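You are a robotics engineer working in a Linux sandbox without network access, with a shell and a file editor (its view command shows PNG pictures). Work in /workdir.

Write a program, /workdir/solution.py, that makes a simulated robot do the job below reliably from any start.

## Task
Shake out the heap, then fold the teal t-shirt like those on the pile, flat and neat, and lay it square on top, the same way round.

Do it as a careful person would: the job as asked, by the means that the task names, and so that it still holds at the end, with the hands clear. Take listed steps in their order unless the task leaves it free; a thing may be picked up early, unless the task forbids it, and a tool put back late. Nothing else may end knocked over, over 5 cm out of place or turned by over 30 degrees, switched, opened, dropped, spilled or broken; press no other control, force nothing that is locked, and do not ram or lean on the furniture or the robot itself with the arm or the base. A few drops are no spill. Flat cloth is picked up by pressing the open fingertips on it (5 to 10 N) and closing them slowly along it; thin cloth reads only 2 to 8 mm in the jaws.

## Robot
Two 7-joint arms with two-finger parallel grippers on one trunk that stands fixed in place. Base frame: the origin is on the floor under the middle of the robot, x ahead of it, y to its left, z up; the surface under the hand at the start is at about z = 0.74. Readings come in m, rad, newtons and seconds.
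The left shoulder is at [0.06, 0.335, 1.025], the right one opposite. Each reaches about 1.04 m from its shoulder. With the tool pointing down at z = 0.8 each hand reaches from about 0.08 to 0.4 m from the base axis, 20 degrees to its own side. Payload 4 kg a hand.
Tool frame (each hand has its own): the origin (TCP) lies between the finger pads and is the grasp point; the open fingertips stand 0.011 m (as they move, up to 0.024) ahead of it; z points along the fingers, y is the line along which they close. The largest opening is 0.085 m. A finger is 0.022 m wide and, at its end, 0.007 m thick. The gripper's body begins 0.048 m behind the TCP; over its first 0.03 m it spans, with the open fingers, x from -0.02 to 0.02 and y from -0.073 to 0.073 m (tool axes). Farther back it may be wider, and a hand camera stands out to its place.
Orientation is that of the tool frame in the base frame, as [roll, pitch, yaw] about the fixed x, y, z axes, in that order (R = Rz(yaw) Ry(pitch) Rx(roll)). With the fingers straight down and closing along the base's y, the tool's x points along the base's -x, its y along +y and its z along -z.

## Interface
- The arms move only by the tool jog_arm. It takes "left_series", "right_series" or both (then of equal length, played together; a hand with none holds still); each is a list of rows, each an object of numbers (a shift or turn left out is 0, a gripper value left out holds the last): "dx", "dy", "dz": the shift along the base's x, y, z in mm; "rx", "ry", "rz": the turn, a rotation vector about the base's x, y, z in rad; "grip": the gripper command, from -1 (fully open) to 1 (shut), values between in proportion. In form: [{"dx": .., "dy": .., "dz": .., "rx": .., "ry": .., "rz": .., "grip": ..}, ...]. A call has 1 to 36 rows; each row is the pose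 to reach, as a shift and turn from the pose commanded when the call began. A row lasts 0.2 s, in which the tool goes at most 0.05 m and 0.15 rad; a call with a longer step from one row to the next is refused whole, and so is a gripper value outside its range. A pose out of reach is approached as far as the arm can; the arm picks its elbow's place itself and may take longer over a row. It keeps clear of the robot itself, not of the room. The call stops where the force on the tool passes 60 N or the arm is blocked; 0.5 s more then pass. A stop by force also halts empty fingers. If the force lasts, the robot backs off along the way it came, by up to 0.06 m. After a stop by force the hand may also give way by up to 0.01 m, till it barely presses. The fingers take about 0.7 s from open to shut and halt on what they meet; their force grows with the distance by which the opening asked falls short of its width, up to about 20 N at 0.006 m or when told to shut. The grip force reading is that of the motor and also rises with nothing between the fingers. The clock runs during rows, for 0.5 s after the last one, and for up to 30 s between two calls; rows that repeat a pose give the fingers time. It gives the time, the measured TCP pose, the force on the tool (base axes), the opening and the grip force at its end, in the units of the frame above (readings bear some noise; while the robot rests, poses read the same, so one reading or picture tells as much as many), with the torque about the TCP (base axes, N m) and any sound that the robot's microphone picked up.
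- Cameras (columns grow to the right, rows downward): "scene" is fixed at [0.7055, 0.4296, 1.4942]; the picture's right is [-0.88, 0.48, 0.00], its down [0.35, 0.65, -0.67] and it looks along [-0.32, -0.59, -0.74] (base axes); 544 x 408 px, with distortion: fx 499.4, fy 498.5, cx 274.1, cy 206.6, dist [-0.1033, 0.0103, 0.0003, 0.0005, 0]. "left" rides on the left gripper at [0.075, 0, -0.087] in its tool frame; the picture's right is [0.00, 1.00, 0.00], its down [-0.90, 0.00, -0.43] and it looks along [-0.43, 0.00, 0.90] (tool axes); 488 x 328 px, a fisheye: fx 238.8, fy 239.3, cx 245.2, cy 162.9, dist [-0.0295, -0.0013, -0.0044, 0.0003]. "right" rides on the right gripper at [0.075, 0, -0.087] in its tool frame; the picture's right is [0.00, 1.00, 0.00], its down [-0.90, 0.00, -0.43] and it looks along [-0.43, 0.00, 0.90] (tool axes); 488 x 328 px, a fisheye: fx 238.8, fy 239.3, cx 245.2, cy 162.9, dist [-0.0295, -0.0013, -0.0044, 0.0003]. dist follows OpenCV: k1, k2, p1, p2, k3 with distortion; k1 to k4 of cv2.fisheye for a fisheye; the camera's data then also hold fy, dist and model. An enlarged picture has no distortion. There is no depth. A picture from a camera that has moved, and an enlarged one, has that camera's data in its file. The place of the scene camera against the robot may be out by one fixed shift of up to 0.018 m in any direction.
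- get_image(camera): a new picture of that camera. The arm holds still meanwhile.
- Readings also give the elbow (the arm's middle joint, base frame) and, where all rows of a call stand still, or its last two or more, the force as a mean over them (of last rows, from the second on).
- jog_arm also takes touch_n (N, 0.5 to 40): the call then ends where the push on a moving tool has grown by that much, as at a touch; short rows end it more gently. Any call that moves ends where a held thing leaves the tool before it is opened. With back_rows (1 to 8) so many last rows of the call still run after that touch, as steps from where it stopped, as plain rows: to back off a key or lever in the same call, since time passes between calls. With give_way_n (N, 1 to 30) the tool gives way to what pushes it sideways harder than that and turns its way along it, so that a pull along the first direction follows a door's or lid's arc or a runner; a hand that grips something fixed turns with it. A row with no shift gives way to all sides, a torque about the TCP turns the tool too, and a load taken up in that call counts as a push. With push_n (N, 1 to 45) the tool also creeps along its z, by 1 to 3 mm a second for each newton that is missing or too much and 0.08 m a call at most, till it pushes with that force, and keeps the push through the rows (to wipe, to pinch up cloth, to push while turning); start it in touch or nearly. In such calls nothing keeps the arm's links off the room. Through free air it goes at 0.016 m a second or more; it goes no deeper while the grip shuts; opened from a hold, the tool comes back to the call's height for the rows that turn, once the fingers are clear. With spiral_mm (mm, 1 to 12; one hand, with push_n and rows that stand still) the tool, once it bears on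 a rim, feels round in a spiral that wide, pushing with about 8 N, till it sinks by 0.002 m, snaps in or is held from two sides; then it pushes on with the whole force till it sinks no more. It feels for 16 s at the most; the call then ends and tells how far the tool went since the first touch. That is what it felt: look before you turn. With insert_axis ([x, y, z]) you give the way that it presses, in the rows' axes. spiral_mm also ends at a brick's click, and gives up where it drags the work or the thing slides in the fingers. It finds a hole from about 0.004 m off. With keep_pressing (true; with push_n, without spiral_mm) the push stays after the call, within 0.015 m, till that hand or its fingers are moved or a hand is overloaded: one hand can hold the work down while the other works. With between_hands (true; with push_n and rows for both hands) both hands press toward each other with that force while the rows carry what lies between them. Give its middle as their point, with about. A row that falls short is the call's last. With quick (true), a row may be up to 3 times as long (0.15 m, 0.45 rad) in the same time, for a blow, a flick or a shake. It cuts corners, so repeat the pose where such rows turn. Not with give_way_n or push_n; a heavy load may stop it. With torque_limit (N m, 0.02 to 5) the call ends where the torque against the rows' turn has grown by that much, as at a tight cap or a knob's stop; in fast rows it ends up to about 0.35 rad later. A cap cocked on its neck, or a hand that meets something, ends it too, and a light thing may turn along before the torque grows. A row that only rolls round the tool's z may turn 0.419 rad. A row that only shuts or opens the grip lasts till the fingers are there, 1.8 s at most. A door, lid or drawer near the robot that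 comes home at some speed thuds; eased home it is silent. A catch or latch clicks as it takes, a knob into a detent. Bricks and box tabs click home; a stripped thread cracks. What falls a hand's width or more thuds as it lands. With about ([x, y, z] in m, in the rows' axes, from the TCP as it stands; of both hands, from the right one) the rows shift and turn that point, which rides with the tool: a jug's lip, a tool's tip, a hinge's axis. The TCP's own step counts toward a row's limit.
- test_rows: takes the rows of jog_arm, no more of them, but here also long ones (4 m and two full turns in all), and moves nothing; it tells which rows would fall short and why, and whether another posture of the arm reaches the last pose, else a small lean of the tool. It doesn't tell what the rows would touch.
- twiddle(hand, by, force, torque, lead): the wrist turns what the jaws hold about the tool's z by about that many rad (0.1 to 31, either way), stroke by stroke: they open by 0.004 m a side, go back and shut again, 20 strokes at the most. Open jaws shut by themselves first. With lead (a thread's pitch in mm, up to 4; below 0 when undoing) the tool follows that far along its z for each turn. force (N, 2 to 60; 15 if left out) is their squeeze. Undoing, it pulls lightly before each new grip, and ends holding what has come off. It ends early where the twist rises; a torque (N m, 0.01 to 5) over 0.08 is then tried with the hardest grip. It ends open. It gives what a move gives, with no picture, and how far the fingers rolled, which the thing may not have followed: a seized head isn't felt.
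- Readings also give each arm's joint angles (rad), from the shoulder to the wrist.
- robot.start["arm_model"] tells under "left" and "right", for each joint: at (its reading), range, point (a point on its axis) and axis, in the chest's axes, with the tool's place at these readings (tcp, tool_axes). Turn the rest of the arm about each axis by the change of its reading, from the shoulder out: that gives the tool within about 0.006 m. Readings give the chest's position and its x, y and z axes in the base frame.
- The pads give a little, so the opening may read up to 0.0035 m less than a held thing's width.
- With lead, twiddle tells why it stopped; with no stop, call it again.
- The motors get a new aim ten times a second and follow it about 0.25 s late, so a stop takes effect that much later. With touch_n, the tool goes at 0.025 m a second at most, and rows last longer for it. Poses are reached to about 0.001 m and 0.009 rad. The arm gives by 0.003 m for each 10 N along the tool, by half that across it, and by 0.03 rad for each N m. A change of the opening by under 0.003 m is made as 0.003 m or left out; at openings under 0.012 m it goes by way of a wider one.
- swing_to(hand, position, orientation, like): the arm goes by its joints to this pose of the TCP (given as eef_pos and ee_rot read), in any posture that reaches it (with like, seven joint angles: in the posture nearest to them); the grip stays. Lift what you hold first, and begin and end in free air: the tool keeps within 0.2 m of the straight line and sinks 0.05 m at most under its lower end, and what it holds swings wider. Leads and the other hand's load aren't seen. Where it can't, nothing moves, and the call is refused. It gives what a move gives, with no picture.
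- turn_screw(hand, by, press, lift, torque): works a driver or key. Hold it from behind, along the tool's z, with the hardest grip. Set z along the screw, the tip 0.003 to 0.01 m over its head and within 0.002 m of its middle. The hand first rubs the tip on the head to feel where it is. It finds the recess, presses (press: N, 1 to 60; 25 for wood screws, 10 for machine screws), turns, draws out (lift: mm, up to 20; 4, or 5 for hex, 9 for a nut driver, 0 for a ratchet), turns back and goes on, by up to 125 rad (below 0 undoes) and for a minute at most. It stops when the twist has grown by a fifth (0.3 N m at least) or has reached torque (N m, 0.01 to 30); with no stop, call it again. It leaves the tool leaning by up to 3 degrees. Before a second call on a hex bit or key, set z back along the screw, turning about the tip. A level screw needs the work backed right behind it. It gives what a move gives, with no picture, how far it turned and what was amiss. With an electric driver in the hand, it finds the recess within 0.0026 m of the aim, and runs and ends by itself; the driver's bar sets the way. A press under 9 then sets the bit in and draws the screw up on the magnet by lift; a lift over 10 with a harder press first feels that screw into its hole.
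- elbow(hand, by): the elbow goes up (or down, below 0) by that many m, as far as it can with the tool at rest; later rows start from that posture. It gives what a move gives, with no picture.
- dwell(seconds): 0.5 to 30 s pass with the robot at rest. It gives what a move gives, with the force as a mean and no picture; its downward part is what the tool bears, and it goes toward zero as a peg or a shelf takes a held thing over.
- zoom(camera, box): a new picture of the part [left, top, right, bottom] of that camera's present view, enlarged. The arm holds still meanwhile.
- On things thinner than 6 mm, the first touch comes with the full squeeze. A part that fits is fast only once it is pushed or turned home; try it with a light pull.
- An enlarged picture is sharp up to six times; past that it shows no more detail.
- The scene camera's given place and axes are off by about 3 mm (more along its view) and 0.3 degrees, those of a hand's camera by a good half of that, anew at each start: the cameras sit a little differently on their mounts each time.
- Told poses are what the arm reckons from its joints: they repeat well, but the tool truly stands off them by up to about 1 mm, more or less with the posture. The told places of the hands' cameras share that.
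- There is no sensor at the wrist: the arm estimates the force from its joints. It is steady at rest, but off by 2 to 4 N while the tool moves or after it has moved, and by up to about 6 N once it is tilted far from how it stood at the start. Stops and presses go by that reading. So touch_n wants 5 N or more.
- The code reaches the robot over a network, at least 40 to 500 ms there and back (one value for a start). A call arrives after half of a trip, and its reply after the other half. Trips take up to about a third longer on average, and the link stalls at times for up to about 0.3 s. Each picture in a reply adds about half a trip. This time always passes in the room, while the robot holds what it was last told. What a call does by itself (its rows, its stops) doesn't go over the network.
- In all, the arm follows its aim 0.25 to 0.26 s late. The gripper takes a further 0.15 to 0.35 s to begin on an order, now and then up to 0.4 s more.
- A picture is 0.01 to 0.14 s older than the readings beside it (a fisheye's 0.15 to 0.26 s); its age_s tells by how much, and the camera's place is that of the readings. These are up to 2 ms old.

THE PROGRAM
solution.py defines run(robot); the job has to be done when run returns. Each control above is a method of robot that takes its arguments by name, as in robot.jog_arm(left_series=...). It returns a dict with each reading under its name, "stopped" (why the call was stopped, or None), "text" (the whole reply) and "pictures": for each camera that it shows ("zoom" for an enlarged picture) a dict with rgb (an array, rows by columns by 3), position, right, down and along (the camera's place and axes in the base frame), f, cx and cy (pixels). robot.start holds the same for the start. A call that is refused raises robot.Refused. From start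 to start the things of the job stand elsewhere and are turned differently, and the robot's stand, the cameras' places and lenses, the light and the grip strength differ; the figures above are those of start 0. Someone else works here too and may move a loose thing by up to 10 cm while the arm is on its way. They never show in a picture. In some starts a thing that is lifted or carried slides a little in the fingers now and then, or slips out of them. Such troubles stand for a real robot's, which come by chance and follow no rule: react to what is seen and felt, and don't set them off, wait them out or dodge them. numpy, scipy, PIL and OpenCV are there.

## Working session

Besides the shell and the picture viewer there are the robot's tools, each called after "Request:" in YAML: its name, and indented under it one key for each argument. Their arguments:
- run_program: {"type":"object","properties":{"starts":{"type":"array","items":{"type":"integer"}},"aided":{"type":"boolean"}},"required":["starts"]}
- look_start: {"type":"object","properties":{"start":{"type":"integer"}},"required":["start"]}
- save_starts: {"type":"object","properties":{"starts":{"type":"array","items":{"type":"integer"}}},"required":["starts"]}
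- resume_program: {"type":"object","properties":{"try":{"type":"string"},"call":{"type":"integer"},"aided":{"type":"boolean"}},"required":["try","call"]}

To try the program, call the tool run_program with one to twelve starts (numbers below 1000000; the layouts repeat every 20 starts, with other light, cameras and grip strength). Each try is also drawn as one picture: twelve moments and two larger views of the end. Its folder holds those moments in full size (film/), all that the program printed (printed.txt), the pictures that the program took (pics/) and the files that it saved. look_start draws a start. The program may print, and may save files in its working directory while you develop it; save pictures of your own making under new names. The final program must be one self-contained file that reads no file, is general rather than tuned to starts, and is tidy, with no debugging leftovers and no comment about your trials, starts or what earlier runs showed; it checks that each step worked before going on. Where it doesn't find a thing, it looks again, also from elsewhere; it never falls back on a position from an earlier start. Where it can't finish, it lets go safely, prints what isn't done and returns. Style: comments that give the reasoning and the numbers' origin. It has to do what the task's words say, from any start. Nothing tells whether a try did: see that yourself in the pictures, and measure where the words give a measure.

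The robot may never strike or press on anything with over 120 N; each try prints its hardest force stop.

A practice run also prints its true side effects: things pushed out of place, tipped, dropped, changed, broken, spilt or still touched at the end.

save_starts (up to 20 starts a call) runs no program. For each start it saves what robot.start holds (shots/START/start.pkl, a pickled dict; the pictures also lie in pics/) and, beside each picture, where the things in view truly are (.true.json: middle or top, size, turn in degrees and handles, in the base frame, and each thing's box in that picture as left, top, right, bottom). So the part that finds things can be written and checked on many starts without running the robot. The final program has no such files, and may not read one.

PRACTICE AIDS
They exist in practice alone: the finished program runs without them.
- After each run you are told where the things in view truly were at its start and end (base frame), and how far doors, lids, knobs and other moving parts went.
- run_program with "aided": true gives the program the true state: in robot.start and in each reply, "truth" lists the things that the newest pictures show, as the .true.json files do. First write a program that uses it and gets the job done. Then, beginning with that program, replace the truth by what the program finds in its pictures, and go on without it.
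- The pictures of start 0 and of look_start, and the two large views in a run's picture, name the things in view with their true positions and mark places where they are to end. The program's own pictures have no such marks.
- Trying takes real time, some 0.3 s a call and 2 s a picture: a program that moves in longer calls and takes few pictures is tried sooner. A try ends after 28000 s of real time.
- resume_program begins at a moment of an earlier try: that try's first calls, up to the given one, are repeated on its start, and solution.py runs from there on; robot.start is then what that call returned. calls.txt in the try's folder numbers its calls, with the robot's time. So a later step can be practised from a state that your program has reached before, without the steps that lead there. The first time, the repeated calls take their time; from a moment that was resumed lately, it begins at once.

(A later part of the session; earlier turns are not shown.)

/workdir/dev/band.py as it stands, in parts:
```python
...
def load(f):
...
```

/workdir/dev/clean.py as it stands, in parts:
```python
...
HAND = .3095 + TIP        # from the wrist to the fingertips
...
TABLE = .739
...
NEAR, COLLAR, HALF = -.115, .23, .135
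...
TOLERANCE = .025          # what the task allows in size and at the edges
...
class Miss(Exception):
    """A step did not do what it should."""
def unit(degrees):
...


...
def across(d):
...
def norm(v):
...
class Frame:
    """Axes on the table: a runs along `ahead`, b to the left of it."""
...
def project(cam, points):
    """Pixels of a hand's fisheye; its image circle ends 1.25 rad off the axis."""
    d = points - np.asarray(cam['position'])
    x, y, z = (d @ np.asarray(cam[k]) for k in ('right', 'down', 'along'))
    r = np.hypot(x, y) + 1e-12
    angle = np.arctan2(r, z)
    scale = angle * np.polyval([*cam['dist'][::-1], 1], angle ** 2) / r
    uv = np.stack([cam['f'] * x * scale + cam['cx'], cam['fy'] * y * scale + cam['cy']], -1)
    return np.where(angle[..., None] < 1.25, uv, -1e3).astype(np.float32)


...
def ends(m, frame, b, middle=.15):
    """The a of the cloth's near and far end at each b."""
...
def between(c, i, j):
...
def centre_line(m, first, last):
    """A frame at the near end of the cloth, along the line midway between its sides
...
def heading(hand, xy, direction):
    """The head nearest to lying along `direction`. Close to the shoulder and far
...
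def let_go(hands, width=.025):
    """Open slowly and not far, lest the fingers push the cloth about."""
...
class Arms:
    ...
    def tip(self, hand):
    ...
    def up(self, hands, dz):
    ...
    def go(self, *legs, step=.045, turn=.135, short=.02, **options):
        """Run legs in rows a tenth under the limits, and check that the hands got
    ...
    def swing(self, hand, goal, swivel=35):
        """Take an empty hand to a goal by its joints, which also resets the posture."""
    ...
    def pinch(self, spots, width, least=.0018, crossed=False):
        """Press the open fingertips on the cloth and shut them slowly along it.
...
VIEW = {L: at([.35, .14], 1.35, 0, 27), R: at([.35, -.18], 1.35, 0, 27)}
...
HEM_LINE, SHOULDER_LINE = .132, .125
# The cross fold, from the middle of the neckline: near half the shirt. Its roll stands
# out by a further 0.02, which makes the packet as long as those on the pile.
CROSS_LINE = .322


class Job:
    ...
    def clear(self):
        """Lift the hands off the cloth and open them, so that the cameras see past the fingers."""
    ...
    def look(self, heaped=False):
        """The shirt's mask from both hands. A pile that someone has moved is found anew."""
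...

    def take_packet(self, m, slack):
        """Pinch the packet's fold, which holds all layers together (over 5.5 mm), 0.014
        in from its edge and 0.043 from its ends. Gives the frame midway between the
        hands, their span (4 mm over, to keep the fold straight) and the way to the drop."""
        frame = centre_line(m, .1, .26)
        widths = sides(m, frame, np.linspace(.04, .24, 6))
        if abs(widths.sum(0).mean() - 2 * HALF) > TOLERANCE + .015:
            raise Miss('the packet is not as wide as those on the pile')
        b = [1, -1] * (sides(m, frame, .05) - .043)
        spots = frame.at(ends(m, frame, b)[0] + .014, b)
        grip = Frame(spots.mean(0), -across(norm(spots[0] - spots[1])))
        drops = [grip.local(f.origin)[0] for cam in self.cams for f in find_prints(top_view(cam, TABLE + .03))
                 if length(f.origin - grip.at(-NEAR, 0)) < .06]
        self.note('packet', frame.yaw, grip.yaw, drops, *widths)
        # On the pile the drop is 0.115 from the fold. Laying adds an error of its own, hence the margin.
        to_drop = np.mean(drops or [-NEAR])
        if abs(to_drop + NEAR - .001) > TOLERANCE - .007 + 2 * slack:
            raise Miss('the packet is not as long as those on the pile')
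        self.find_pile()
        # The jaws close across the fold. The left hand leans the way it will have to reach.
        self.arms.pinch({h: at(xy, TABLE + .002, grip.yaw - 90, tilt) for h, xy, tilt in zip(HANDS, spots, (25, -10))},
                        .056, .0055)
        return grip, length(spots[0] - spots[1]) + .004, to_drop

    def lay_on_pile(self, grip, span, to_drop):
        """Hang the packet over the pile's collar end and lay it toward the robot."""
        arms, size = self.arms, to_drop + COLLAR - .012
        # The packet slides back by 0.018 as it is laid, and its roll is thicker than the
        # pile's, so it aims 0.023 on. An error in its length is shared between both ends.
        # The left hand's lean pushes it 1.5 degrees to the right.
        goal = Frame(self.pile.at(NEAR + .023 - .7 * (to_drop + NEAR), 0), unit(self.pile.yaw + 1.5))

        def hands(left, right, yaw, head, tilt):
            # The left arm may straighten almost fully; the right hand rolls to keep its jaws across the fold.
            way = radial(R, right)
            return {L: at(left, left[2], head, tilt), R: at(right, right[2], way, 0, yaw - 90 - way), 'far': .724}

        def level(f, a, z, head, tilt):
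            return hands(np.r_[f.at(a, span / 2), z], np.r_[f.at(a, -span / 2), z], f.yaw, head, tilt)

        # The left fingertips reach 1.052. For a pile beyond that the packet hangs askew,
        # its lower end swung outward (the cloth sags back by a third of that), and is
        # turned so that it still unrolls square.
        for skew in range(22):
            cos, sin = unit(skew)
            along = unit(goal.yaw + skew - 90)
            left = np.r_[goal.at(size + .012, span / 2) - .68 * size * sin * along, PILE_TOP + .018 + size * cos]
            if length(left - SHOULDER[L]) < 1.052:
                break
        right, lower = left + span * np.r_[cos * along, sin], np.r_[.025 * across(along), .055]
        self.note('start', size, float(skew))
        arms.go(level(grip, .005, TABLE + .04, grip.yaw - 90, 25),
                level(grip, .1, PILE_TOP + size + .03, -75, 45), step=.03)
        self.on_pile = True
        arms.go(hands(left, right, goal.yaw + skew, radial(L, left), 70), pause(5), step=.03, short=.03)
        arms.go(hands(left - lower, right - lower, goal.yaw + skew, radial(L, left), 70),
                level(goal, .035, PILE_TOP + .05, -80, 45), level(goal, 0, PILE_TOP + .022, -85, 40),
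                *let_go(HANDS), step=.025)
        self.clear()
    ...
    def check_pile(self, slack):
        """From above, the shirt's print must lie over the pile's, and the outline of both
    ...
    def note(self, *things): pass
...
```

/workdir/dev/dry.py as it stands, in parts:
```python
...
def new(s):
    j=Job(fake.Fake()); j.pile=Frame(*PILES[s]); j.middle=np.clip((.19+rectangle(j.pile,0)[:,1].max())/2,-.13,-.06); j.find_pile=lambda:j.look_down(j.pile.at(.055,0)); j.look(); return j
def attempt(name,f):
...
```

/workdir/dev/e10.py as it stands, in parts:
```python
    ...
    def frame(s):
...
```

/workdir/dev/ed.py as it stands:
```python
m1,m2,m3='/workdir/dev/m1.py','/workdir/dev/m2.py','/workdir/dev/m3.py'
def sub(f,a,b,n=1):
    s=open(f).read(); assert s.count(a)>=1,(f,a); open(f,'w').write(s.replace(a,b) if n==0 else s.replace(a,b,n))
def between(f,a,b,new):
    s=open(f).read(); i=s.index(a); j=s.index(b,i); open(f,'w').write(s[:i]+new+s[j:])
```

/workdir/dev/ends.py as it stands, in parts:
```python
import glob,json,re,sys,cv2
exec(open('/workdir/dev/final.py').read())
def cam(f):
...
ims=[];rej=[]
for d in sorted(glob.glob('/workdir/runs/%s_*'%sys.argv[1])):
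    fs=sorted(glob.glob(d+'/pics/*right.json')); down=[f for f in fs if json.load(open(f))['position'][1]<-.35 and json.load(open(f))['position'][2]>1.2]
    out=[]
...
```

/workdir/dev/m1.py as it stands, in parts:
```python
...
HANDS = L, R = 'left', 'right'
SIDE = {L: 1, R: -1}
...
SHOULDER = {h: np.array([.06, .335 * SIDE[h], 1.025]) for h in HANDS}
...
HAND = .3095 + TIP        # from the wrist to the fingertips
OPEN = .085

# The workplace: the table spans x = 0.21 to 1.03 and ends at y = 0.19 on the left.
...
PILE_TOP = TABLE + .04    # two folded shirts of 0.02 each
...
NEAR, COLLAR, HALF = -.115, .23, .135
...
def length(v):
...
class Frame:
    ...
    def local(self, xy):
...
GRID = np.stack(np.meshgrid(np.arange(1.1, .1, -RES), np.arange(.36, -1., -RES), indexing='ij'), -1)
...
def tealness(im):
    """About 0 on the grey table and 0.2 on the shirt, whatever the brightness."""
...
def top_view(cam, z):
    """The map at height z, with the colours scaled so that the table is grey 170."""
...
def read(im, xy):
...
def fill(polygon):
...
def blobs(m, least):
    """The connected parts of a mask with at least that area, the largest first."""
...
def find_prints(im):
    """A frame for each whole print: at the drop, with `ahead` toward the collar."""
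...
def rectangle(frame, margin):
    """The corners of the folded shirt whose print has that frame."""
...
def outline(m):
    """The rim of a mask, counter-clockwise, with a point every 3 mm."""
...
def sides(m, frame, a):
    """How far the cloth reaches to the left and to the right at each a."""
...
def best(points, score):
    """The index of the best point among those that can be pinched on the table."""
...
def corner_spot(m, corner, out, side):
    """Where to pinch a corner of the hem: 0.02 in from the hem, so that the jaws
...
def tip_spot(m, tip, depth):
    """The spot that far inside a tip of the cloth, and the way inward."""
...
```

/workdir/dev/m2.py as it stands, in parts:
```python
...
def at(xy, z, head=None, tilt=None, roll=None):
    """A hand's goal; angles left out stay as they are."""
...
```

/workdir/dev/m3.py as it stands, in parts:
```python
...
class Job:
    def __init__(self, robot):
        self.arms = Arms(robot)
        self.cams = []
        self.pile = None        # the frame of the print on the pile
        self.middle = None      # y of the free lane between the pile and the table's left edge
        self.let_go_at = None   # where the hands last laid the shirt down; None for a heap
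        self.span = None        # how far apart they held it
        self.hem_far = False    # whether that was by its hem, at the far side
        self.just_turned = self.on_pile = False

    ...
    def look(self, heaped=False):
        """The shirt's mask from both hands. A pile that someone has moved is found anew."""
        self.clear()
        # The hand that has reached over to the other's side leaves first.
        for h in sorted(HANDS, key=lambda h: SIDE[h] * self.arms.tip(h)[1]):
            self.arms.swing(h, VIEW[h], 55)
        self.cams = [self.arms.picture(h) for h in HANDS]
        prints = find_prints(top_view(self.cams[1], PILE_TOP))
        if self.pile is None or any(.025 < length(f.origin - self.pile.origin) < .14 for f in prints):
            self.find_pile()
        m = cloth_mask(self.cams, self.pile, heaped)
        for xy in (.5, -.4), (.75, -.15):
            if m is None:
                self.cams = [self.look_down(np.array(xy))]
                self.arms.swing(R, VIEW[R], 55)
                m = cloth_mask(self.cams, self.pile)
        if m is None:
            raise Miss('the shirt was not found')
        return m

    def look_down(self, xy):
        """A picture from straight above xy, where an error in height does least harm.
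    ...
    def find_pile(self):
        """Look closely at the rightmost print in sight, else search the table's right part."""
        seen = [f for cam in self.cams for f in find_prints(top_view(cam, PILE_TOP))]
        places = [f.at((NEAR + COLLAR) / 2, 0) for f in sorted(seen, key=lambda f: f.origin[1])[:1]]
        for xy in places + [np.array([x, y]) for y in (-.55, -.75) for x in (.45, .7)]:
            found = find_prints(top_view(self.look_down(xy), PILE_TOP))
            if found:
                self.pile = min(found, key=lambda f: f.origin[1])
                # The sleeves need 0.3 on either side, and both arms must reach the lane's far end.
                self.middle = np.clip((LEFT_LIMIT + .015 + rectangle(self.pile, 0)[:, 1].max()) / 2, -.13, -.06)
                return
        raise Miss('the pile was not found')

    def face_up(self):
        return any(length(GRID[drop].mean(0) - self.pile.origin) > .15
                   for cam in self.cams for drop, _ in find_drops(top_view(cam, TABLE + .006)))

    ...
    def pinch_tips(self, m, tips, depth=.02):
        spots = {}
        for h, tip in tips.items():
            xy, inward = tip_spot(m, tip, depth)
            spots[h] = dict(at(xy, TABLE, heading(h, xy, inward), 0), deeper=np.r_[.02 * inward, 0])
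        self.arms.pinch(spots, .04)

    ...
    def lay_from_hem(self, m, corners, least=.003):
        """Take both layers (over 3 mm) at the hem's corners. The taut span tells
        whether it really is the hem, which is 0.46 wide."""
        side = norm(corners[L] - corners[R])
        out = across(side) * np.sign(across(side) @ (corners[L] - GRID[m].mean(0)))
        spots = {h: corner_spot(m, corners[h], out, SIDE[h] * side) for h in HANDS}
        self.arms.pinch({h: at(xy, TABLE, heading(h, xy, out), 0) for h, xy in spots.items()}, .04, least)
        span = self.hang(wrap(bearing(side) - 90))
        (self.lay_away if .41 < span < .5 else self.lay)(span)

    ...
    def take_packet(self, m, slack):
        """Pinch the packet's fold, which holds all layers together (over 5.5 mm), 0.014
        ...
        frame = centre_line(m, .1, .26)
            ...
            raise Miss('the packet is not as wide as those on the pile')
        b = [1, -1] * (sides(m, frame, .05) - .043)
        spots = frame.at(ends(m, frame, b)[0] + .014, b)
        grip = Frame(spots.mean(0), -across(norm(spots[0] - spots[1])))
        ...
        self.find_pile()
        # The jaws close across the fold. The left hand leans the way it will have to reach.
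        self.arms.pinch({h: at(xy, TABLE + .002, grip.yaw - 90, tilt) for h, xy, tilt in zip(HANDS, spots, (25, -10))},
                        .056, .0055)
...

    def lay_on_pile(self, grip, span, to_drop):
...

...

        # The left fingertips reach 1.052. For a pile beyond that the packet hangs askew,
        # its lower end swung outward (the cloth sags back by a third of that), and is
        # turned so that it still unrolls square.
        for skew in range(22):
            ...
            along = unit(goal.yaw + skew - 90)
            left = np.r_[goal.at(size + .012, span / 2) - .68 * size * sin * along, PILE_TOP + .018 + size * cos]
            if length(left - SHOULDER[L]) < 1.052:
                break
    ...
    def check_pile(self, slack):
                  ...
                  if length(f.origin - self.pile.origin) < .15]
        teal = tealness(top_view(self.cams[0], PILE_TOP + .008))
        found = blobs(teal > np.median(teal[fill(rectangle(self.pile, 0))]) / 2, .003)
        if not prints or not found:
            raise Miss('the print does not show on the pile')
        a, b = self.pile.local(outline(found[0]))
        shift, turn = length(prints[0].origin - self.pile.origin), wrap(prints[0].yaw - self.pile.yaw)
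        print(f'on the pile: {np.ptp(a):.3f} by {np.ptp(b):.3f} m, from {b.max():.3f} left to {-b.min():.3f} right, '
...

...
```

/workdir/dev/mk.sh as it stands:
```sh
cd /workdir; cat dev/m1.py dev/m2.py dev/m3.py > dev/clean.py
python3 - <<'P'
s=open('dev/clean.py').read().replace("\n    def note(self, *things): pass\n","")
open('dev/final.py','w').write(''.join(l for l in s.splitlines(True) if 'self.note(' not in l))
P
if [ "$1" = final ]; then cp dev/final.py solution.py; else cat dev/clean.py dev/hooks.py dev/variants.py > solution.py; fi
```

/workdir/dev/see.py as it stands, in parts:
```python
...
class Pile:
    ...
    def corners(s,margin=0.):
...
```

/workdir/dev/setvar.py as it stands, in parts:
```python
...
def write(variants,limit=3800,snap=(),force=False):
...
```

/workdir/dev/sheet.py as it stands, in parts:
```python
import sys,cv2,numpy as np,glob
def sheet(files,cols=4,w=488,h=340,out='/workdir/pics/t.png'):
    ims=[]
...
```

```bash
cd /workdir; cp dev/m3.py dev/m3_v28.py; cp dev/m1.py dev/m1_v28.py; cp dev/m2.py dev/m2_v28.py; python3 - <<'P'
exec(open('/workdir/dev/ed.py').read())
sub(m1,"OPEN = .085\n","REACH = 1.052             # from the shoulder to the fingertips, the arm all but straight\nOPEN = .085\n")
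sub(m3,"""        self.middle = None      # y""","""        self.untidy = None      # the map of what stands out from the pile without this shirt
        self.middle = None      # y""")
sub(m3,"""            found = find_prints(top_view(self.look_down(xy), PILE_TOP))
            if found:
                self.pile = min(found, key=lambda f: f.origin[1])
""","""            cam = self.look_down(xy)
            found = find_prints(top_view(cam, PILE_TOP))
            if found:
                self.pile = min(found, key=lambda f: f.origin[1])
                self.untidy = ndi.binary_dilation(self.like_pile(cam) & ~fill(rectangle(self.pile, .008)), iterations=4)
""")
sub(m3,"""    def face_up(self):""","""    def like_pile(self, cam):
        \"\"\"The map of what is at least half as teal as the pile, at the height of a shirt laid on it.\"\"\"
        teal = tealness(top_view(cam, PILE_TOP + .008))
        return teal > np.median(teal[fill(rectangle(self.pile, 0))]) / 2

    def off_pile(self, m, xy):
        \"\"\"The spot, or else the nearest one on the cloth, where no finger can catch the
        pile and drag it: open, the fingers take 0.063 each way at the pile's height.\"\"\"
        keep_out = fill(rectangle(self.pile, .07))
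        if read(keep_out, xy[None]) < .5:
            return xy
        free = GRID[ndi.binary_erosion(m, iterations=6) & ~keep_out]
        return free[best(free, -length(free - xy))]

    def face_up(self):""")
sub(m3,"""            xy, inward = tip_spot(m, tip, depth)
            spots[h]""","""            xy, inward = tip_spot(m, tip, depth)
            xy = self.off_pile(m, xy)
            spots[h]""")
sub(m3,"spots = {h: corner_spot(m, corners[h], out, SIDE[h] * side) for h in HANDS}","spots = {h: self.off_pile(m, corner_spot(m, corners[h], out, SIDE[h] * side)) for h in HANDS}")
sub(m3,"""        b = [1, -1] * (sides(m, frame, .05) - .043)
""","""        self.find_pile()
        # Over a far pile the left arm runs out of reach. Holding nearer to the ends, down
        # to a finger's width, wins back three quarters of that way.
        beyond = length(np.r_[self.pile.at(COLLAR + .025, HALF - .05), PILE_TOP + .35] - SHOULDER[L]) - REACH
        b = [1, -1] * (sides(m, frame, .05) - np.clip(.043 - beyond / .75, .022, .043))
""")
sub(m3,"""        self.find_pile()
        # The jaws close across""","""        # The jaws close across""")
sub(m3,"""        # The left fingertips reach 1.052. For a pile beyond that the packet hangs askew,
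        # its lower end swung outward (the cloth sags back by a third of that), and is
        # turned so that it still unrolls square.""","""        # For a pile still beyond the left hand's reach the packet hangs askew, its lower
        # end swung outward (the cloth sags back by nearly half of that), and is turned
        # so that it still unrolls square.""")
sub(m3,"- .68 * size * sin","- .55 * size * sin")
sub(m3,"if length(left - SHOULDER[L]) < 1.052:","if length(left - SHOULDER[L]) < REACH:")
sub(m3,"""        teal = tealness(top_view(self.cams[0], PILE_TOP + .008))
        found = blobs(teal > np.median(teal[fill(rectangle(self.pile, 0))]) / 2, .003)
""","""        found = blobs(self.like_pile(self.cams[0]), .003)
""")
sub(m3,"""        a, b = self.pile.local(outline(found[0]))
""","""        c = outline(found[0])
        a, b = self.pile.local(c[read(self.untidy, c) < .5])
""")
P
cat -n runs/028_start210/calls.txt | tail -24 | awk '{print $2,$3,$5}' | tr '\n' ';'; grep -ln "resume\|RESUME" dev/*.py runs/*/solution.py 2>/dev/null | head; ls runs | grep -v "^0[0-9][0-9]_start[0-9]*$" | head; grep -h "arm_model" runs/*/solution.py | sort | uniq -c | sort -rn | head -5; cat -n runs/028_start212/calls.txt | sed -n 135,175p | awk '{print $2,$3,$5}' | tr '\n' ';'
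```

```text
58 242.4 get_image;59 242.8 get_image;60 247.3 swing_to;61 251.3 swing_to;62 260.0 jog_arm;63 264.0 jog_arm;64 268.6 jog_arm;65 270.8 jog_arm;66 275.9 swing_to;67 280.1 swing_to;68 280.4 get_image;69 280.8 get_image;70 286.9 swing_to;71 287.1 get_image;72 294.6 swing_to;73 302.3 swing_to;74 307.5 jog_arm;75 311.7 jog_arm;76 317.4 jog_arm;77 324.4 jog_arm;78 326.5 jog_arm;79 332.8 swing_to;80 337.9 swing_to;81 338.2 get_image;    100             like = posture(self.robot.start['arm_model'][hand], hand, goal['tip'], rotation, swivel)
      1         ang=np.r_[t['head'],lean(h,t['P'],t['head'],t['tilt']),t['roll'] or 0]; Q=tool(*ang); like=posture(s.r.start['arm_model'][h],h,t['P'],Q,swivel)
135 517.4 get_image;136 523.8 swing_to;137 523.9 get_image;138 530.7 swing_to;139 538.1 swing_to;140 547.9 jog_arm;141 552.0 jog_arm;142 557.4 jog_arm;143 563.8 jog_arm;144 565.6 jog_arm;145 571.3 swing_to;146 576.6 swing_to;147 576.7 get_image;148 579.0 jog_arm;149 580.7 jog_arm;150 581.7 jog_arm;151 584.9 swing_to;152 588.7 jog_arm;153 591.9 jog_arm;154 593.2 jog_arm;155 597.6 jog_arm;156 599.5 jog_arm;157 601.1 jog_arm;158 602.0 jog_arm;159 605.9 swing_to;160 606.0 get_image;161 606.1 get_image;162 612.0 swing_to;163 616.2 jog_arm;164 627.1 jog_arm;165 627.2 get_image;166 631.9 swing_to;167 636.7 jog_arm;168 639.0 jog_arm;169 642.7 swing_to;170 650.2 jog_arm;171 650.3 get_image;172 654.8 swing_to;173 663.3 jog_arm;174 666.3 jog_arm;175 673.0 jog_arm;
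```

```bash
cd /workdir; sh dev/mk.sh final; awk 'length>120' solution.py; python3 - <<'P'
import pickle
m=pickle.load(open('/workdir/shots/10/start.pkl','rb'))['arm_model']
open('/workdir/dev/res.py','w').write('''
MODEL = %r
def _note(s, tag, *things): print('  ', tag, *[np.round(np.asarray(t, float), 3).tolist() for t in things])
Job.note = _note
def run(robot):
    robot.start.setdefault('arm_model', MODEL)
    job = Job(robot)
    g = job.take_packet(job.look(), .1); print('span', g[1], job.arms.last['left_width'], job.arms.last['right_width'])
    job.lay_on_pile(*g)
    try: job.check_pile(0)
    except Miss as e: print(e)
''' % m)
P
sed -i 's/j.find_pile=lambda:j.look_down/j.untidy=np.zeros(GRID.shape[:2],bool); j.find_pile=lambda:j.look_down/' dev/dry.py; cd /tmp/w; python3 /workdir/dev/dry.py uft | grep -v "gap 0\.[0-9]* low\|swing gap" | tr '\n' ';'; cd /workdir; (cat dev/clean.py dev/res.py; echo "REACH = 1.015") > solution.py; python3 -c "exec(open('/workdir/solution.py').read())"
```

```text
hem;T;turn;hem;T;turn;     flat 1.969 -0.002 [0.037 0.013 0.005 0.016 0.005 0.016 0.038] [0.683 0.682 0.682 0.682 0.682 0.681 0.681] [0.228 0.228] [0.299 0.301];side 7 right;     flap 0.084 0.16;side 7 left;     flap 0.084 0.118;over;     strip 1.872 0.0 [0.14  0.14  0.14  0.141 0.141 0.141 0.14  0.14  0.14  0.141 0.141] [0.141 0.141 0.141 0.14  0.14  0.14  0.141 0.141 0.141 0.141 0.14 ];pile;     packet 1.948 1.651 [0.119 0.119] [0.14  0.139 0.139 0.14  0.141 0.139] [0.139 0.14  0.14  0.141 0.14  0.14 ];     start 0.337 0.0;back;side 8 right;side 8 left;over;pile;     start 0.338 0.0;back;side 12 right;side 12 left;over;pile;     start 0.338 18.0;back;side 18 right;side 18 left;over;pile;     start 0.338 0.0;back;side 10 right;side 10 left;over;pile;     start 0.338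 2.0;back;tuck;   MISS the side did not stay folded in;tuck;   MISS the side did not stay folded in;
```

Request:
resume_program:
  try: "runs/028_start210"
  call: 67

```text
start 210: the program ran to its end; ended at 341 s after 16 calls; force stops 0; side effects: none; picture: runs/029_start210/film.png
truly, at the start (base frame, m): teal t-shirt middle [0.498, -0.122, 0.78], its own corners (two of the hem, then the upper outer ends) [[0.372, -0.118, 0.742], [0.519, -0.111, 0.741], [0.4, -0.244, 0.741], [0.42, -0.058, 0.741]], the middle of its top edge [0.633, -0.152, 0.743], 13% lying open
truly, at the end (base frame, m): teal t-shirt middle [0.439, -0.618, 0.793], its own corners (two of the hem, then the upper outer ends) [[0.564, -0.585, 0.788], [0.549, -0.677, 0.792], [0.551, -0.605, 0.794], [0.523, -0.55, 0.791]], the middle of its top edge [0.62, -0.625, 0.781], 28% lying open
   packet 1.17 -0.523 [0.117, 0.118] [0.123, 0.124, 0.123, 0.122, 0.128, 0.129] [0.125, 0.123, 0.124, 0.125, 0.125, 0.126]
span 0.207088650593774 0.0076 0.0084
   start 0.335 18.0
on the pile: 0.377 by 0.298 m, from 0.164 left to 0.134 right, the print 0.018 m and 4 degrees off
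   outline -0.129 0.248 [0.132, 0.136, 0.142, 0.151, 0.157, 0.157, 0.163, 0.164] [0.131, 0.13, 0.128, 0.13, 0.132, 0.132, 0.133, 0.133]
   on pile 0.011 0.015 4.283
the shirt sticks out beyond the pile
```

```bash
cd /workdir; cat > dev/last.py <<'P'
import glob,json,re,sys,cv2
exec(open('/workdir/dev/final.py').read())
def cam(f):
    c=json.load(open(f)); c['rgb']=cv2.imread(f.replace('.json','.png'))[...,::-1].copy(); return c
ims=[]
for run in sys.argv[1:]:
    d=glob.glob('/workdir/runs/%s_*'%run)[0]
    down=[f for f in sorted(glob.glob(d+'/pics/*right.json')) if json.load(open(f))['position'][1]<-.35 and json.load(open(f))['position'][2]>1.2]
    pile=min(find_prints(top_view(cam(down[0]),PILE_TOP)),key=lambda f:f.origin[1])
    for f in down[2:]:
        c=cam(f); A,B=np.meshgrid(np.arange(.295,-.185,-.001),np.arange(.22,-.22,-.001),indexing='ij')
        uv=project(c,np.dstack([pile.at(A,B),np.full_like(A,PILE_TOP+.008)])); im=cv2.remap(c['rgb'],uv[...,0],uv[...,1],cv2.INTER_CUBIC)
        im=np.clip(im*(230/np.median(im[:15].reshape(-1,3),axis=0)),0,255).astype(np.uint8)
        for a in COLLAR,NEAR:
            for b in HALF,-HALF: cv2.drawMarker(im,(int((.22-b)/.001),int((.295-a)/.001)),(255,0,0),cv2.MARKER_CROSS,9)
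        cv2.putText(im,run+' #'+f.split('/')[-1][:3],(4,16),0,.55,(255,0,0),2); ims.append(im[...,::-1])
cv2.imwrite('/workdir/pics/t.png',np.hstack(ims))
P
python3 dev/last.py 029
python3 - <<'P'
exec(open('/workdir/dev/ed.py').read())
sub('/workdir/dev/res.py',"""    except Miss as e: print(e)
""","""    except Miss as e: print(e)
    arms = job.arms
    m = blobs(job.like_pile(job.cams[0]), .003)[0]
    left = sides(m, job.pile, np.linspace(.12, .18, 4))[0].max()
    xy = job.pile.at(.16, left - .225)
    arms.pinch({R: at(xy, PILE_TOP + .003, heading(R, xy, job.pile.left), 0)}, .036)
    print('jaws', arms.last['right_width'])
    to = job.pile.at(.165, .138 - .225 - .012)
    arms.go(arms.up([R], .012), {R: at(to, PILE_TOP + .022)}, *let_go([R]), step=.012)
    job.clear()
    try: job.check_pile(0)
    except Miss as e: print(e)
""")
P
(cat dev/clean.py dev/res.py; echo "REACH = 1.015") > solution.py
```

```text
(no output)
```

Request:
resume_program:
  try: "runs/028_start210"
  call: 67

```text
start 210: the program ran to its end; ended at 362 s after 22 calls; force stops 0; side effects: none; picture: runs/030_start210/film.png
truly, at the start (base frame, m): teal t-shirt middle [0.498, -0.122, 0.78], its own corners (two of the hem, then the upper outer ends) [[0.372, -0.118, 0.742], [0.519, -0.111, 0.741], [0.4, -0.244, 0.741], [0.42, -0.058, 0.741]], the middle of its top edge [0.633, -0.152, 0.743], 13% lying open
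truly, at the end (base frame, m): teal t-shirt middle [0.443, -0.626, 0.792], its own corners (two of the hem, then the upper outer ends) [[0.565, -0.575, 0.785], [0.557, -0.674, 0.79], [0.55, -0.595, 0.791], [0.521, -0.541, 0.793]], the middle of its top edge [0.623, -0.662, 0.781], 28% lying open
   packet 1.329 -0.364 [0.117, 0.118] [0.123, 0.122, 0.123, 0.123, 0.128, 0.129] [0.124, 0.123, 0.124, 0.125, 0.125, 0.126]
span 0.20708865059377396 0.0076 0.0088
   start 0.335 18.0
on the pile: 0.374 by 0.298 m, from 0.165 left to 0.133 right, the print 0.018 m and 5 degrees off
   outline -0.126 0.248 [0.13, 0.138, 0.147, 0.155, 0.161, 0.161, 0.165, 0.161] [0.13, 0.128, 0.128, 0.13, 0.132, 0.132, 0.133, 0.133]
   on pile 0.01 0.015 4.613
the shirt sticks out beyond the pile
jaws 0.0032
on the pile: 0.366 by 0.290 m, from 0.157 left to 0.133 right, the print 0.029 m and 3 degrees off
   outline -0.119 0.247 [0.13, 0.13, 0.131, 0.137, 0.147, 0.155, 0.157, 0.149] [0.13, 0.128, 0.128, 0.13, 0.132, 0.132, 0.133, 0.133]
   on pile 0.029 -0.003 2.683
the shirt does not lie square on the pile
```

```bash
cd /workdir; python3 dev/last.py 029 030
```

```text
(no output)
```

View /workdir/pics/t.png

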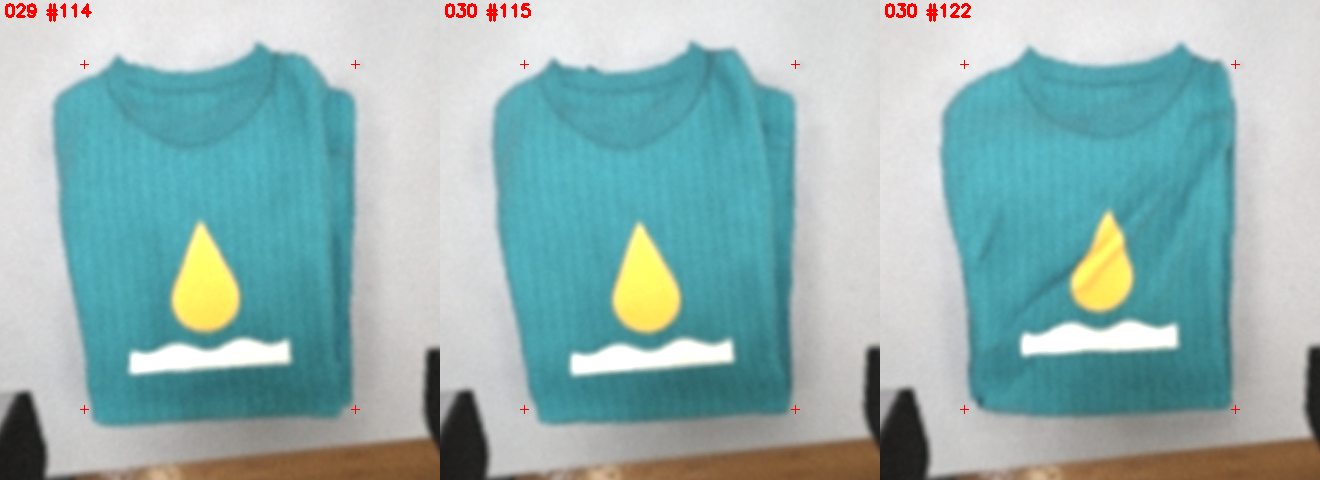

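```bash
cd /workdir; python3 - <<'P'
exec(open('/workdir/dev/ed.py').read())
between('/workdir/dev/res.py',"    arms = job.arms\n","    try: job.check_pile(0)\n    except Miss as e: print(e)\n","")
s=open('/workdir/dev/res.py').read(); t="    try: job.check_pile(0)\n    except Miss as e: print(e)\n"; open('/workdir/dev/res.py','w').write(s.replace(t+t,t))
between(m3,"        # Over a far pile the left arm runs","        spots = frame.at(ends","""        b = [1, -1] * (sides(m, frame, .05) - np.clip(.043 - self.beyond_reach() / .75, INSET, .043))
""")
sub(m3,"    def take_packet(self, m, slack):",'''    def beyond_reach(self):
        """How far the left hand falls short of hanging the packet over the pile's collar end."""
        return length(np.r_[self.pile.at(COLLAR + .025, HALF - .05), PILE_TOP + .35] - SHOULDER[L]) - REACH

    def take_packet(self, m, slack):''')
sub(m3,"""        goal = Frame(self.pile.at(NEAR + .023 - .7 * (to_drop + NEAR), 0), unit(self.pile.yaw + 1.5))
""","""        nearer = np.clip(self.beyond_reach(), 0, .013)
        goal = Frame(self.pile.at(NEAR + .023 - .7 * (to_drop + NEAR) - nearer, 0), unit(self.pile.yaw + 1.5))
""")
sub(m3,"""        for skew in range(22):
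""","""        for aside in np.arange(0, .15, .002):
            skew = min(310 * aside, MOST)
""")
sub(m3,"- .55 * size * sin * along,","- aside * along,")
sub(m3,"self.note('start', size, float(skew))","self.note('start', size, float(skew), aside)")
P
sh dev/mk.sh final; tail -12 dev/res.py | cut -c1-150; (cat dev/clean.py dev/res.py; echo "REACH = 1.015; INSET = .043; MOST = 20") > solution.py
```

```text
MODEL = {'left': {'at': [-0.18658, 0.27925, -0.80023, 1.37864, 0.1974, 1.56661, 2.54748], 'range': [[-3.05433, 3.05433], [-2.19911, 2.19911], [-3.0543
def _note(s, tag, *things): print('  ', tag, *[np.round(np.asarray(t, float), 3).tolist() for t in things])
Job.note = _note
def run(robot):
    robot.start.setdefault('arm_model', MODEL)
    job = Job(robot)
    g = job.take_packet(job.look(), .1); print('span', g[1], job.arms.last['left_width'], job.arms.last['right_width'])
    job.lay_on_pile(*g)
    try: job.check_pile(0)
    except Miss as e: print(e)
```

Request:
resume_program:
  try: "runs/028_start210"
  call: 67

```text
start 210: the program ran to its end; ended at 344 s after 16 calls; force stops 0; side effects: none; picture: runs/031_start210/film.png
truly, at the start (base frame, m): teal t-shirt middle [0.498, -0.122, 0.78], its own corners (two of the hem, then the upper outer ends) [[0.372, -0.118, 0.742], [0.519, -0.111, 0.741], [0.4, -0.244, 0.741], [0.42, -0.058, 0.741]], the middle of its top edge [0.633, -0.152, 0.743], 13% lying open
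truly, at the end (base frame, m): teal t-shirt middle [0.422, -0.621, 0.793], its own corners (two of the hem, then the upper outer ends) [[0.548, -0.607, 0.791], [0.523, -0.671, 0.795], [0.524, -0.578, 0.805], [0.503, -0.569, 0.788]], the middle of its top edge [0.605, -0.63, 0.784], 27% lying open
   packet 1.329 -0.094 [0.12, 0.121] [0.123, 0.122, 0.123, 0.123, 0.128, 0.129] [0.124, 0.123, 0.124, 0.125, 0.125, 0.126]
span 0.1650496817755316 0.0084 0.0084
   start 0.338 19.84 0.064
on the pile: 0.375 by 0.289 m, from 0.156 left to 0.134 right, the print 0.013 m and 5 degrees off
   outline -0.142 0.233 [0.13, 0.132, 0.138, 0.143, 0.145, 0.149, 0.155, 0.153] [0.128, 0.128, 0.128, 0.13, 0.132, 0.132, 0.133, 0.133]
   on pile -0.005 0.012 4.828
```

```bash
cd /workdir; (cat dev/clean.py dev/res.py; echo "REACH = 1.015; INSET = .018; MOST = 8") > solution.py
```

```text
(no output)
```

Request:
resume_program:
  try: "runs/028_start210"
  call: 67

```text
start 210: the program ran to its end; ended at 339 s after 16 calls; force stops 0; side effects: none; picture: runs/032_start210/film.png
truly, at the start (base frame, m): teal t-shirt middle [0.498, -0.122, 0.78], its own corners (two of the hem, then the upper outer ends) [[0.372, -0.118, 0.742], [0.519, -0.111, 0.741], [0.4, -0.244, 0.741], [0.42, -0.058, 0.741]], the middle of its top edge [0.633, -0.152, 0.743], 13% lying open
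truly, at the end (base frame, m): teal t-shirt middle [0.429, -0.621, 0.792], its own corners (two of the hem, then the upper outer ends) [[0.55, -0.576, 0.795], [0.542, -0.693, 0.797], [0.546, -0.615, 0.793], [0.512, -0.561, 0.789]], the middle of its top edge [0.61, -0.619, 0.781], 29% lying open
   packet 1.329 -0.571 [0.116, 0.118] [0.123, 0.122, 0.123, 0.123, 0.128, 0.129] [0.124, 0.123, 0.124, 0.125, 0.125, 0.126]
span 0.21511608181282638 0.0072 0.0084
   start 0.335 8.0 0.05
on the pile: 0.378 by 0.305 m, from 0.173 left to 0.132 right, the print 0.012 m and 5 degrees off
   outline -0.142 0.236 [0.13, 0.134, 0.142, 0.153, 0.161, 0.167, 0.172, 0.17] [0.129, 0.128, 0.127, 0.13, 0.132, 0.131, 0.131, 0.131]
   on pile -0.002 0.012 4.533
the shirt sticks out beyond the pile
```

```bash
cd /workdir; python3 dev/last.py 029 031 032
```

```text
(no output)
```

View /workdir/pics/t.png

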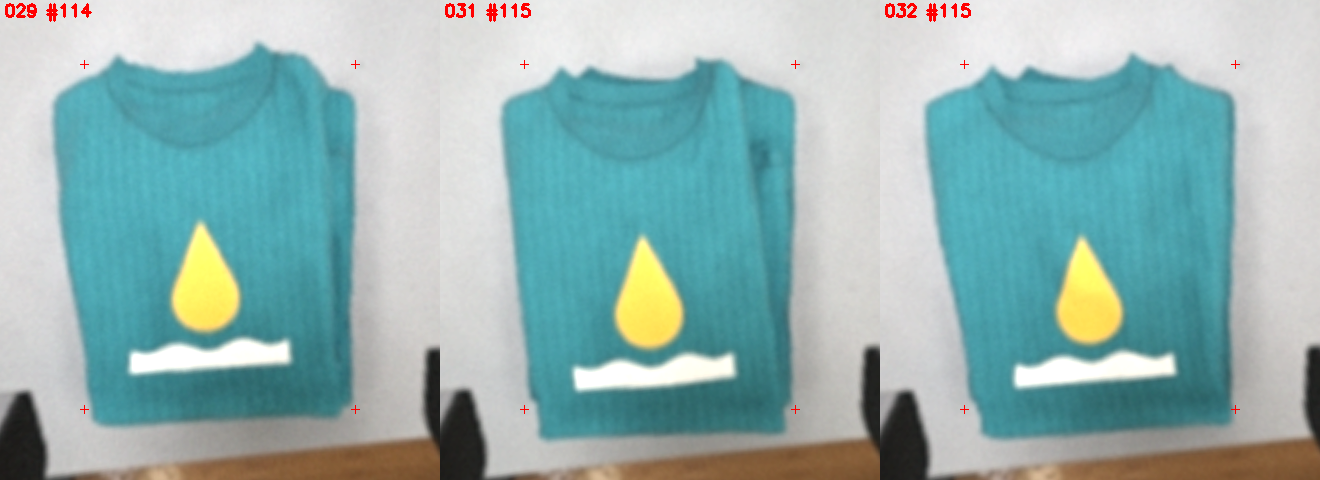

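```bash
cd /workdir; python3 - <<'P'
exec(open('/workdir/dev/ed.py').read())
sub(m3,"""# The cross fold, from the middle of the neckline: near half the shirt. Its roll stands
# out by a further 0.02, which makes the packet as long as those on the pile.
CROSS_LINE = .322""","""# The cross fold, from the middle of the neckline: near half the shirt. Its roll stands
# out by a further 0.02, which makes the packet as long as those on the pile. The drop
# then lies TO_DROP from where the fingers take the fold.
CROSS_LINE, TO_DROP = .315, .112""")
between(m3,"    def beyond_reach(self):","        # The jaws close across the fold.",'''    def beyond_reach(self):
        """How far the left hand falls short of hanging the packet over the pile's collar end."""
        return length(np.r_[self.pile.at(COLLAR + .025, HALF - .05), PILE_TOP + .35] - SHOULDER[L]) - REACH

    def take_packet(self, m, slack):
        """Pinch the packet's fold, which holds all layers together (over 5.5 mm), 0.014
        in from its edge and 0.043 from its ends. Gives the frame midway between the
        hands, their span (4 mm over, to keep the fold straight) and the way to the drop."""
        frame = centre_line(m, .1, .26)
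        widths = sides(m, frame, np.linspace(.04, .24, 6))
        if abs(widths.sum(0).mean() - 2 * HALF) > TOLERANCE + .015:
            raise Miss('the packet is not as wide as those on the pile')
        self.find_pile()
        # For a far pile the hands hold nearer to the ends, as long as a whole finger
        # is on the cloth. The left arm gains three quarters of that in reach.
        b = [1, -1] * (sides(m, frame, .05) - np.clip(.043 - self.beyond_reach() / .75, .018, .043))
        spots = frame.at(ends(m, frame, b)[0] + .014, b)
        grip = Frame(spots.mean(0), -across(norm(spots[0] - spots[1])))
        drops = [grip.local(f.origin)[0] for cam in self.cams for f in find_prints(top_view(cam, TABLE + .03))
                 if length(f.origin - grip.at(TO_DROP, 0)) < .06]
        self.note('packet', frame.yaw, grip.yaw, drops, *widths)
        to_drop = np.mean(drops or [TO_DROP])
        # Laying it down adds an error of its own, some 7 mm.
        if abs(to_drop - TO_DROP) > TOLERANCE - .007 + 2 * slack:
            raise Miss('the packet is not as long as those on the pile')
''')
between(m3,"        # The packet slides back by 0.018","        def hands(",'''        # The grip is 0.014 inside the fold and the packet slides back as it is laid, so it
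        # aims 0.025 on. An error in its length is shared between both ends. Half the
        # tolerance may go to reach that the wide hold hasn't made up for.
        nearer = np.clip(self.beyond_reach() - .018, 0, TOLERANCE / 2)
        # The left hand's lean pushes the packet 1.5 degrees to the right.
        goal = Frame(self.pile.at(NEAR + .025 - .7 * (to_drop - TO_DROP) - nearer, 0), unit(self.pile.yaw + 1.5))

''')
between(m3,"        # For a pile still beyond","            cos, sin = unit(skew)",'''        # If that is still too far, the hands stay aside and the packet hangs askew: each
        # degree swings its lower end outward by 2 mm, until at 18 a shoulder would roll
        # under. It is turned by as much, so that it still unrolls square.
        for aside in np.arange(0, .15, .002):
            skew = min(aside / .002, 18)
''')
P
sh dev/mk.sh final; awk 'length>120' solution.py; grep -n "INSET\|MOST" solution.py; (cat dev/clean.py dev/res.py; echo "REACH = 1.015") > solution.py
```

```text
(no output)
```

Request:
resume_program:
  try: "runs/028_start210"
  call: 67

```text
start 210: the program ran to its end; ended at 345 s after 16 calls; force stops 0; side effects: none; picture: runs/033_start210/film.png
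truly, at the start (base frame, m): teal t-shirt middle [0.498, -0.122, 0.78], its own corners (two of the hem, then the upper outer ends) [[0.372, -0.118, 0.742], [0.519, -0.111, 0.741], [0.4, -0.244, 0.741], [0.42, -0.058, 0.741]], the middle of its top edge [0.633, -0.152, 0.743], 13% lying open
truly, at the end (base frame, m): teal t-shirt middle [0.427, -0.62, 0.791], its own corners (two of the hem, then the upper outer ends) [[0.556, -0.582, 0.79], [0.541, -0.693, 0.791], [0.547, -0.614, 0.796], [0.512, -0.562, 0.792]], the middle of its top edge [0.608, -0.622, 0.781], 29% lying open
   packet 1.329 -0.571 [0.116, 0.118] [0.123, 0.122, 0.123, 0.123, 0.128, 0.129] [0.124, 0.123, 0.124, 0.125, 0.125, 0.126]
span 0.21511608181282638 0.0076 0.0084
   start 0.335 18.0 0.044
on the pile: 0.378 by 0.293 m, from 0.159 left to 0.135 right, the print 0.017 m and 4 degrees off
   outline -0.143 0.236 [0.134, 0.138, 0.144, 0.153, 0.153, 0.153, 0.159, 0.15] [0.129, 0.128, 0.128, 0.13, 0.132, 0.132, 0.133, 0.133]
   on pile -0.002 0.016 3.88
the shirt sticks out beyond the pile
```

```bash
cd /workdir; python3 dev/last.py 031 032 033; cd /tmp/w; python3 /workdir/dev/dry.py uft | grep -v "gap 0\.[0-9]* low\|swing gap" | tr '\n' ';'
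```

```text
hem;T;turn;hem;T;turn;     flat 1.969 -0.002 [0.037 0.013 0.005 0.016 0.005 0.016 0.038] [0.683 0.682 0.682 0.682 0.682 0.681 0.681] [0.228 0.228] [0.299 0.301];side 7 right;     flap 0.084 0.16;side 7 left;     flap 0.084 0.118;over;     strip 1.872 0.0 [0.14  0.14  0.14  0.141 0.141 0.141 0.14  0.14  0.14  0.141 0.141] [0.141 0.141 0.141 0.14  0.14  0.14  0.141 0.141 0.141 0.141 0.14 ];pile;     packet 1.948 1.651 [0.119 0.119] [0.14  0.139 0.139 0.14  0.141 0.139] [0.139 0.14  0.14  0.141 0.14  0.14 ];     start 0.337 0.0 0.0;back;side 8 right;side 8 left;over;pile;     start 0.338 0.0 0.0;back;side 12 right;side 12 left;over;pile;     start 0.338 18.0 0.042;back;side 18 right;side 18 left;over;pile;     start 0.338 0.0 0.0;back;side 10 right;side 10 left;over;pile;     start 0.338 0.0 0.0;back;tuck;   MISS the side did not stay folded in;tuck;   MISS the side did not stay folded in;
```

View /workdir/pics/t.png

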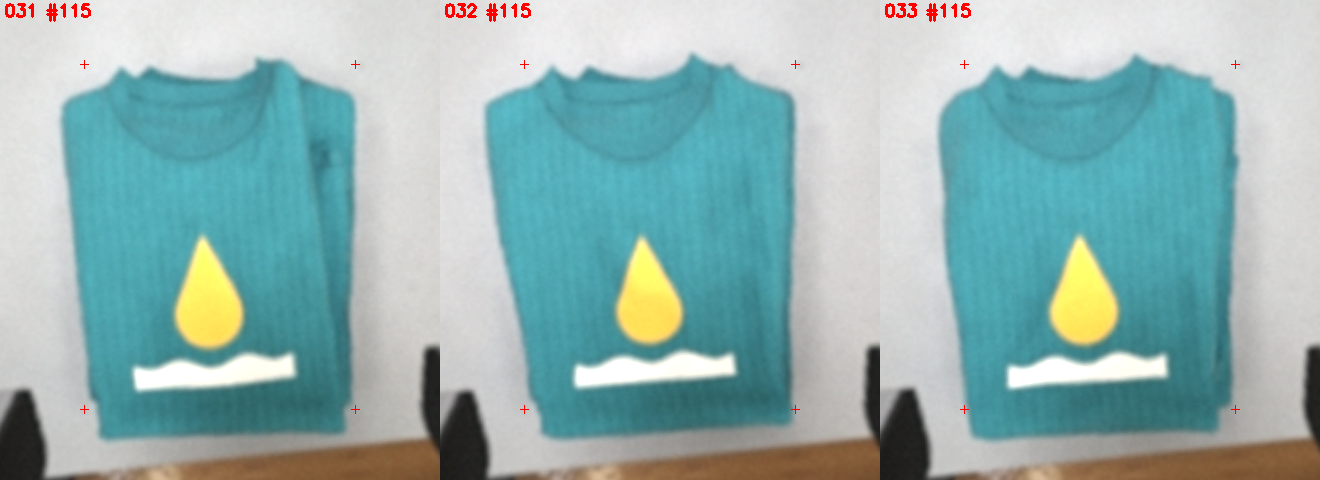

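```bash
cd /workdir; python3 - <<'P'
exec(open('/workdir/dev/ed.py').read())
sub(m3,"'far': .724}","'far': REACH - HAND + .004}")
sub(m3,"""            return {L: at(left, left[2], head, tilt), R: at(right, right[2], way, 0, yaw - 90 - way), 'far': REACH - HAND + .004}""","""            return {L: at(left, left[2], head, tilt), R: at(right, right[2], way, 0, yaw - 90 - way),
                    'far': REACH - HAND + .004}""")
P
sh dev/mk.sh final; (cat dev/clean.py dev/res.py; cat <<'P'
def run(robot):
    global REACH
    robot.start.setdefault('arm_model', MODEL)
    job = Job(robot); arms = job.arms; job.pile = Frame(np.array([.402, -.643]), unit(-12))
    go0 = arms.go
    def go(*a, **k):
        t = arms.last['clock']
        try: go0(*a, **k)
        finally: print('  %.1f s' % (arms.last['clock'] - t), round(length(arms.tip(L) - SHOULDER[L]), 4), arms.tip(L).round(3), np.round(arms.last['left_joint angles'], 2), arms.last['stopped'], np.round(arms.last['left_contact_force'], 1))
    arms.go = go
    for REACH in 1.052, 1.058, 1.062:
        print(REACH); grip = Frame(np.array([.5, -.1]), unit(0))
        for h, tilt in (L, 25), (R, -10): arms.swing(h, at(grip.at(0, SIDE[h] * .105), TABLE + .16, -90, tilt))
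        try: job.lay_on_pile(grip, .215, .112)
        except Miss as e: print(e); job.clear(); arms.swing(L, VIEW[L], 55)
        arms.swing(R, VIEW[R], 55)
P
) > solution.py
```

```text
(no output)
```

Request:
resume_program:
  try: "runs/028_start210"
  call: 67

```text
start 210: the program ran to its end; ended at 404 s after 24 calls; force stops 0; side effects: none; picture: runs/034_start210/film.png
truly, at the start (base frame, m): teal t-shirt middle [0.498, -0.122, 0.78], its own corners (two of the hem, then the upper outer ends) [[0.372, -0.118, 0.742], [0.519, -0.111, 0.741], [0.4, -0.244, 0.741], [0.42, -0.058, 0.741]], the middle of its top edge [0.633, -0.152, 0.743], 13% lying open
truly, at the end (base frame, m): teal t-shirt middle [0.855, -0.116, 0.757], its own corners (two of the hem, then the upper outer ends) [[0.98, -0.092, 0.752], [0.974, -0.149, 0.756], [0.939, -0.057, 0.757], [0.887, -0.062, 0.749]], the middle of its top edge [0.911, -0.124, 0.775], 22% lying open
1.052
   start 0.33 18.0 0.048
  4.6 s 0.6413 [0.599 0.007 1.139] [-0.37  0.65 -1.12  1.23  0.03  0.99  0.83] None [ 2.4 -2.1  1.6]
  5.6 s 1.0517 [ 0.652 -0.53   1.111] [ 0.94  1.25 -0.13  0.42 -0.26 -0.05  0.38] None [ 0.9 -1.2  3.9]
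  8.1 s 0.918 [ 0.321 -0.516  0.801] [ 1.18  1.19 -0.09  0.81 -0.24  0.48  0.48] None [ 1.4 -3.3  0.6]
  2.0 s 0.9016 [ 0.321 -0.515  0.88 ] [ 1.18  1.1  -0.06  0.73 -0.23  0.65  0.43] None [ 0.  -1.7  1.6]
1.058
   start 0.33 18.0 0.042
  4.5 s 0.6424 [0.6   0.007 1.14 ] [-0.36  0.66 -1.12  1.21  0.04  1.02  0.83] None [ 1.4 -1.   0.9]
  5.8 s 1.057 [ 0.652 -0.536  1.111] [ 0.97  1.28  0.01  0.34 -0.29 -0.01  0.27] None [ 1.6 -2.5  2. ]
  8.5 s 0.9179 [ 0.322 -0.516  0.801] [ 1.16  1.19 -0.12  0.79 -0.19  0.49  0.46] None [ 1.8 -2.4  0.7]
  2.0 s 0.9026 [ 0.321 -0.516  0.879] [ 1.17  1.1  -0.09  0.74 -0.18  0.64  0.41] None [ 0.8 -1.9  0.8]
1.062
   start 0.33 18.0 0.038
  5.2 s 0.6414 [0.6   0.007 1.139] [-0.37  0.66 -1.13  1.22  0.04  1.    0.82] None [ 2.9 -0.1  0. ]
  6.5 s 1.0604 [ 0.653 -0.54   1.111] [ 0.98  1.31  0.05  0.28 -0.26  0.04  0.21] None [ 2.2 -2.7  3. ]
  9.2 s 0.9178 [ 0.321 -0.516  0.801] [ 1.16  1.2  -0.14  0.78 -0.15  0.51  0.42] None [ 0.7 -1.4  0.9]
  2.0 s 0.9024 [ 0.322 -0.516  0.88 ] [ 1.16  1.1  -0.12  0.74 -0.14  0.63  0.39] None [ 1.3 -1.7  0.8]
```

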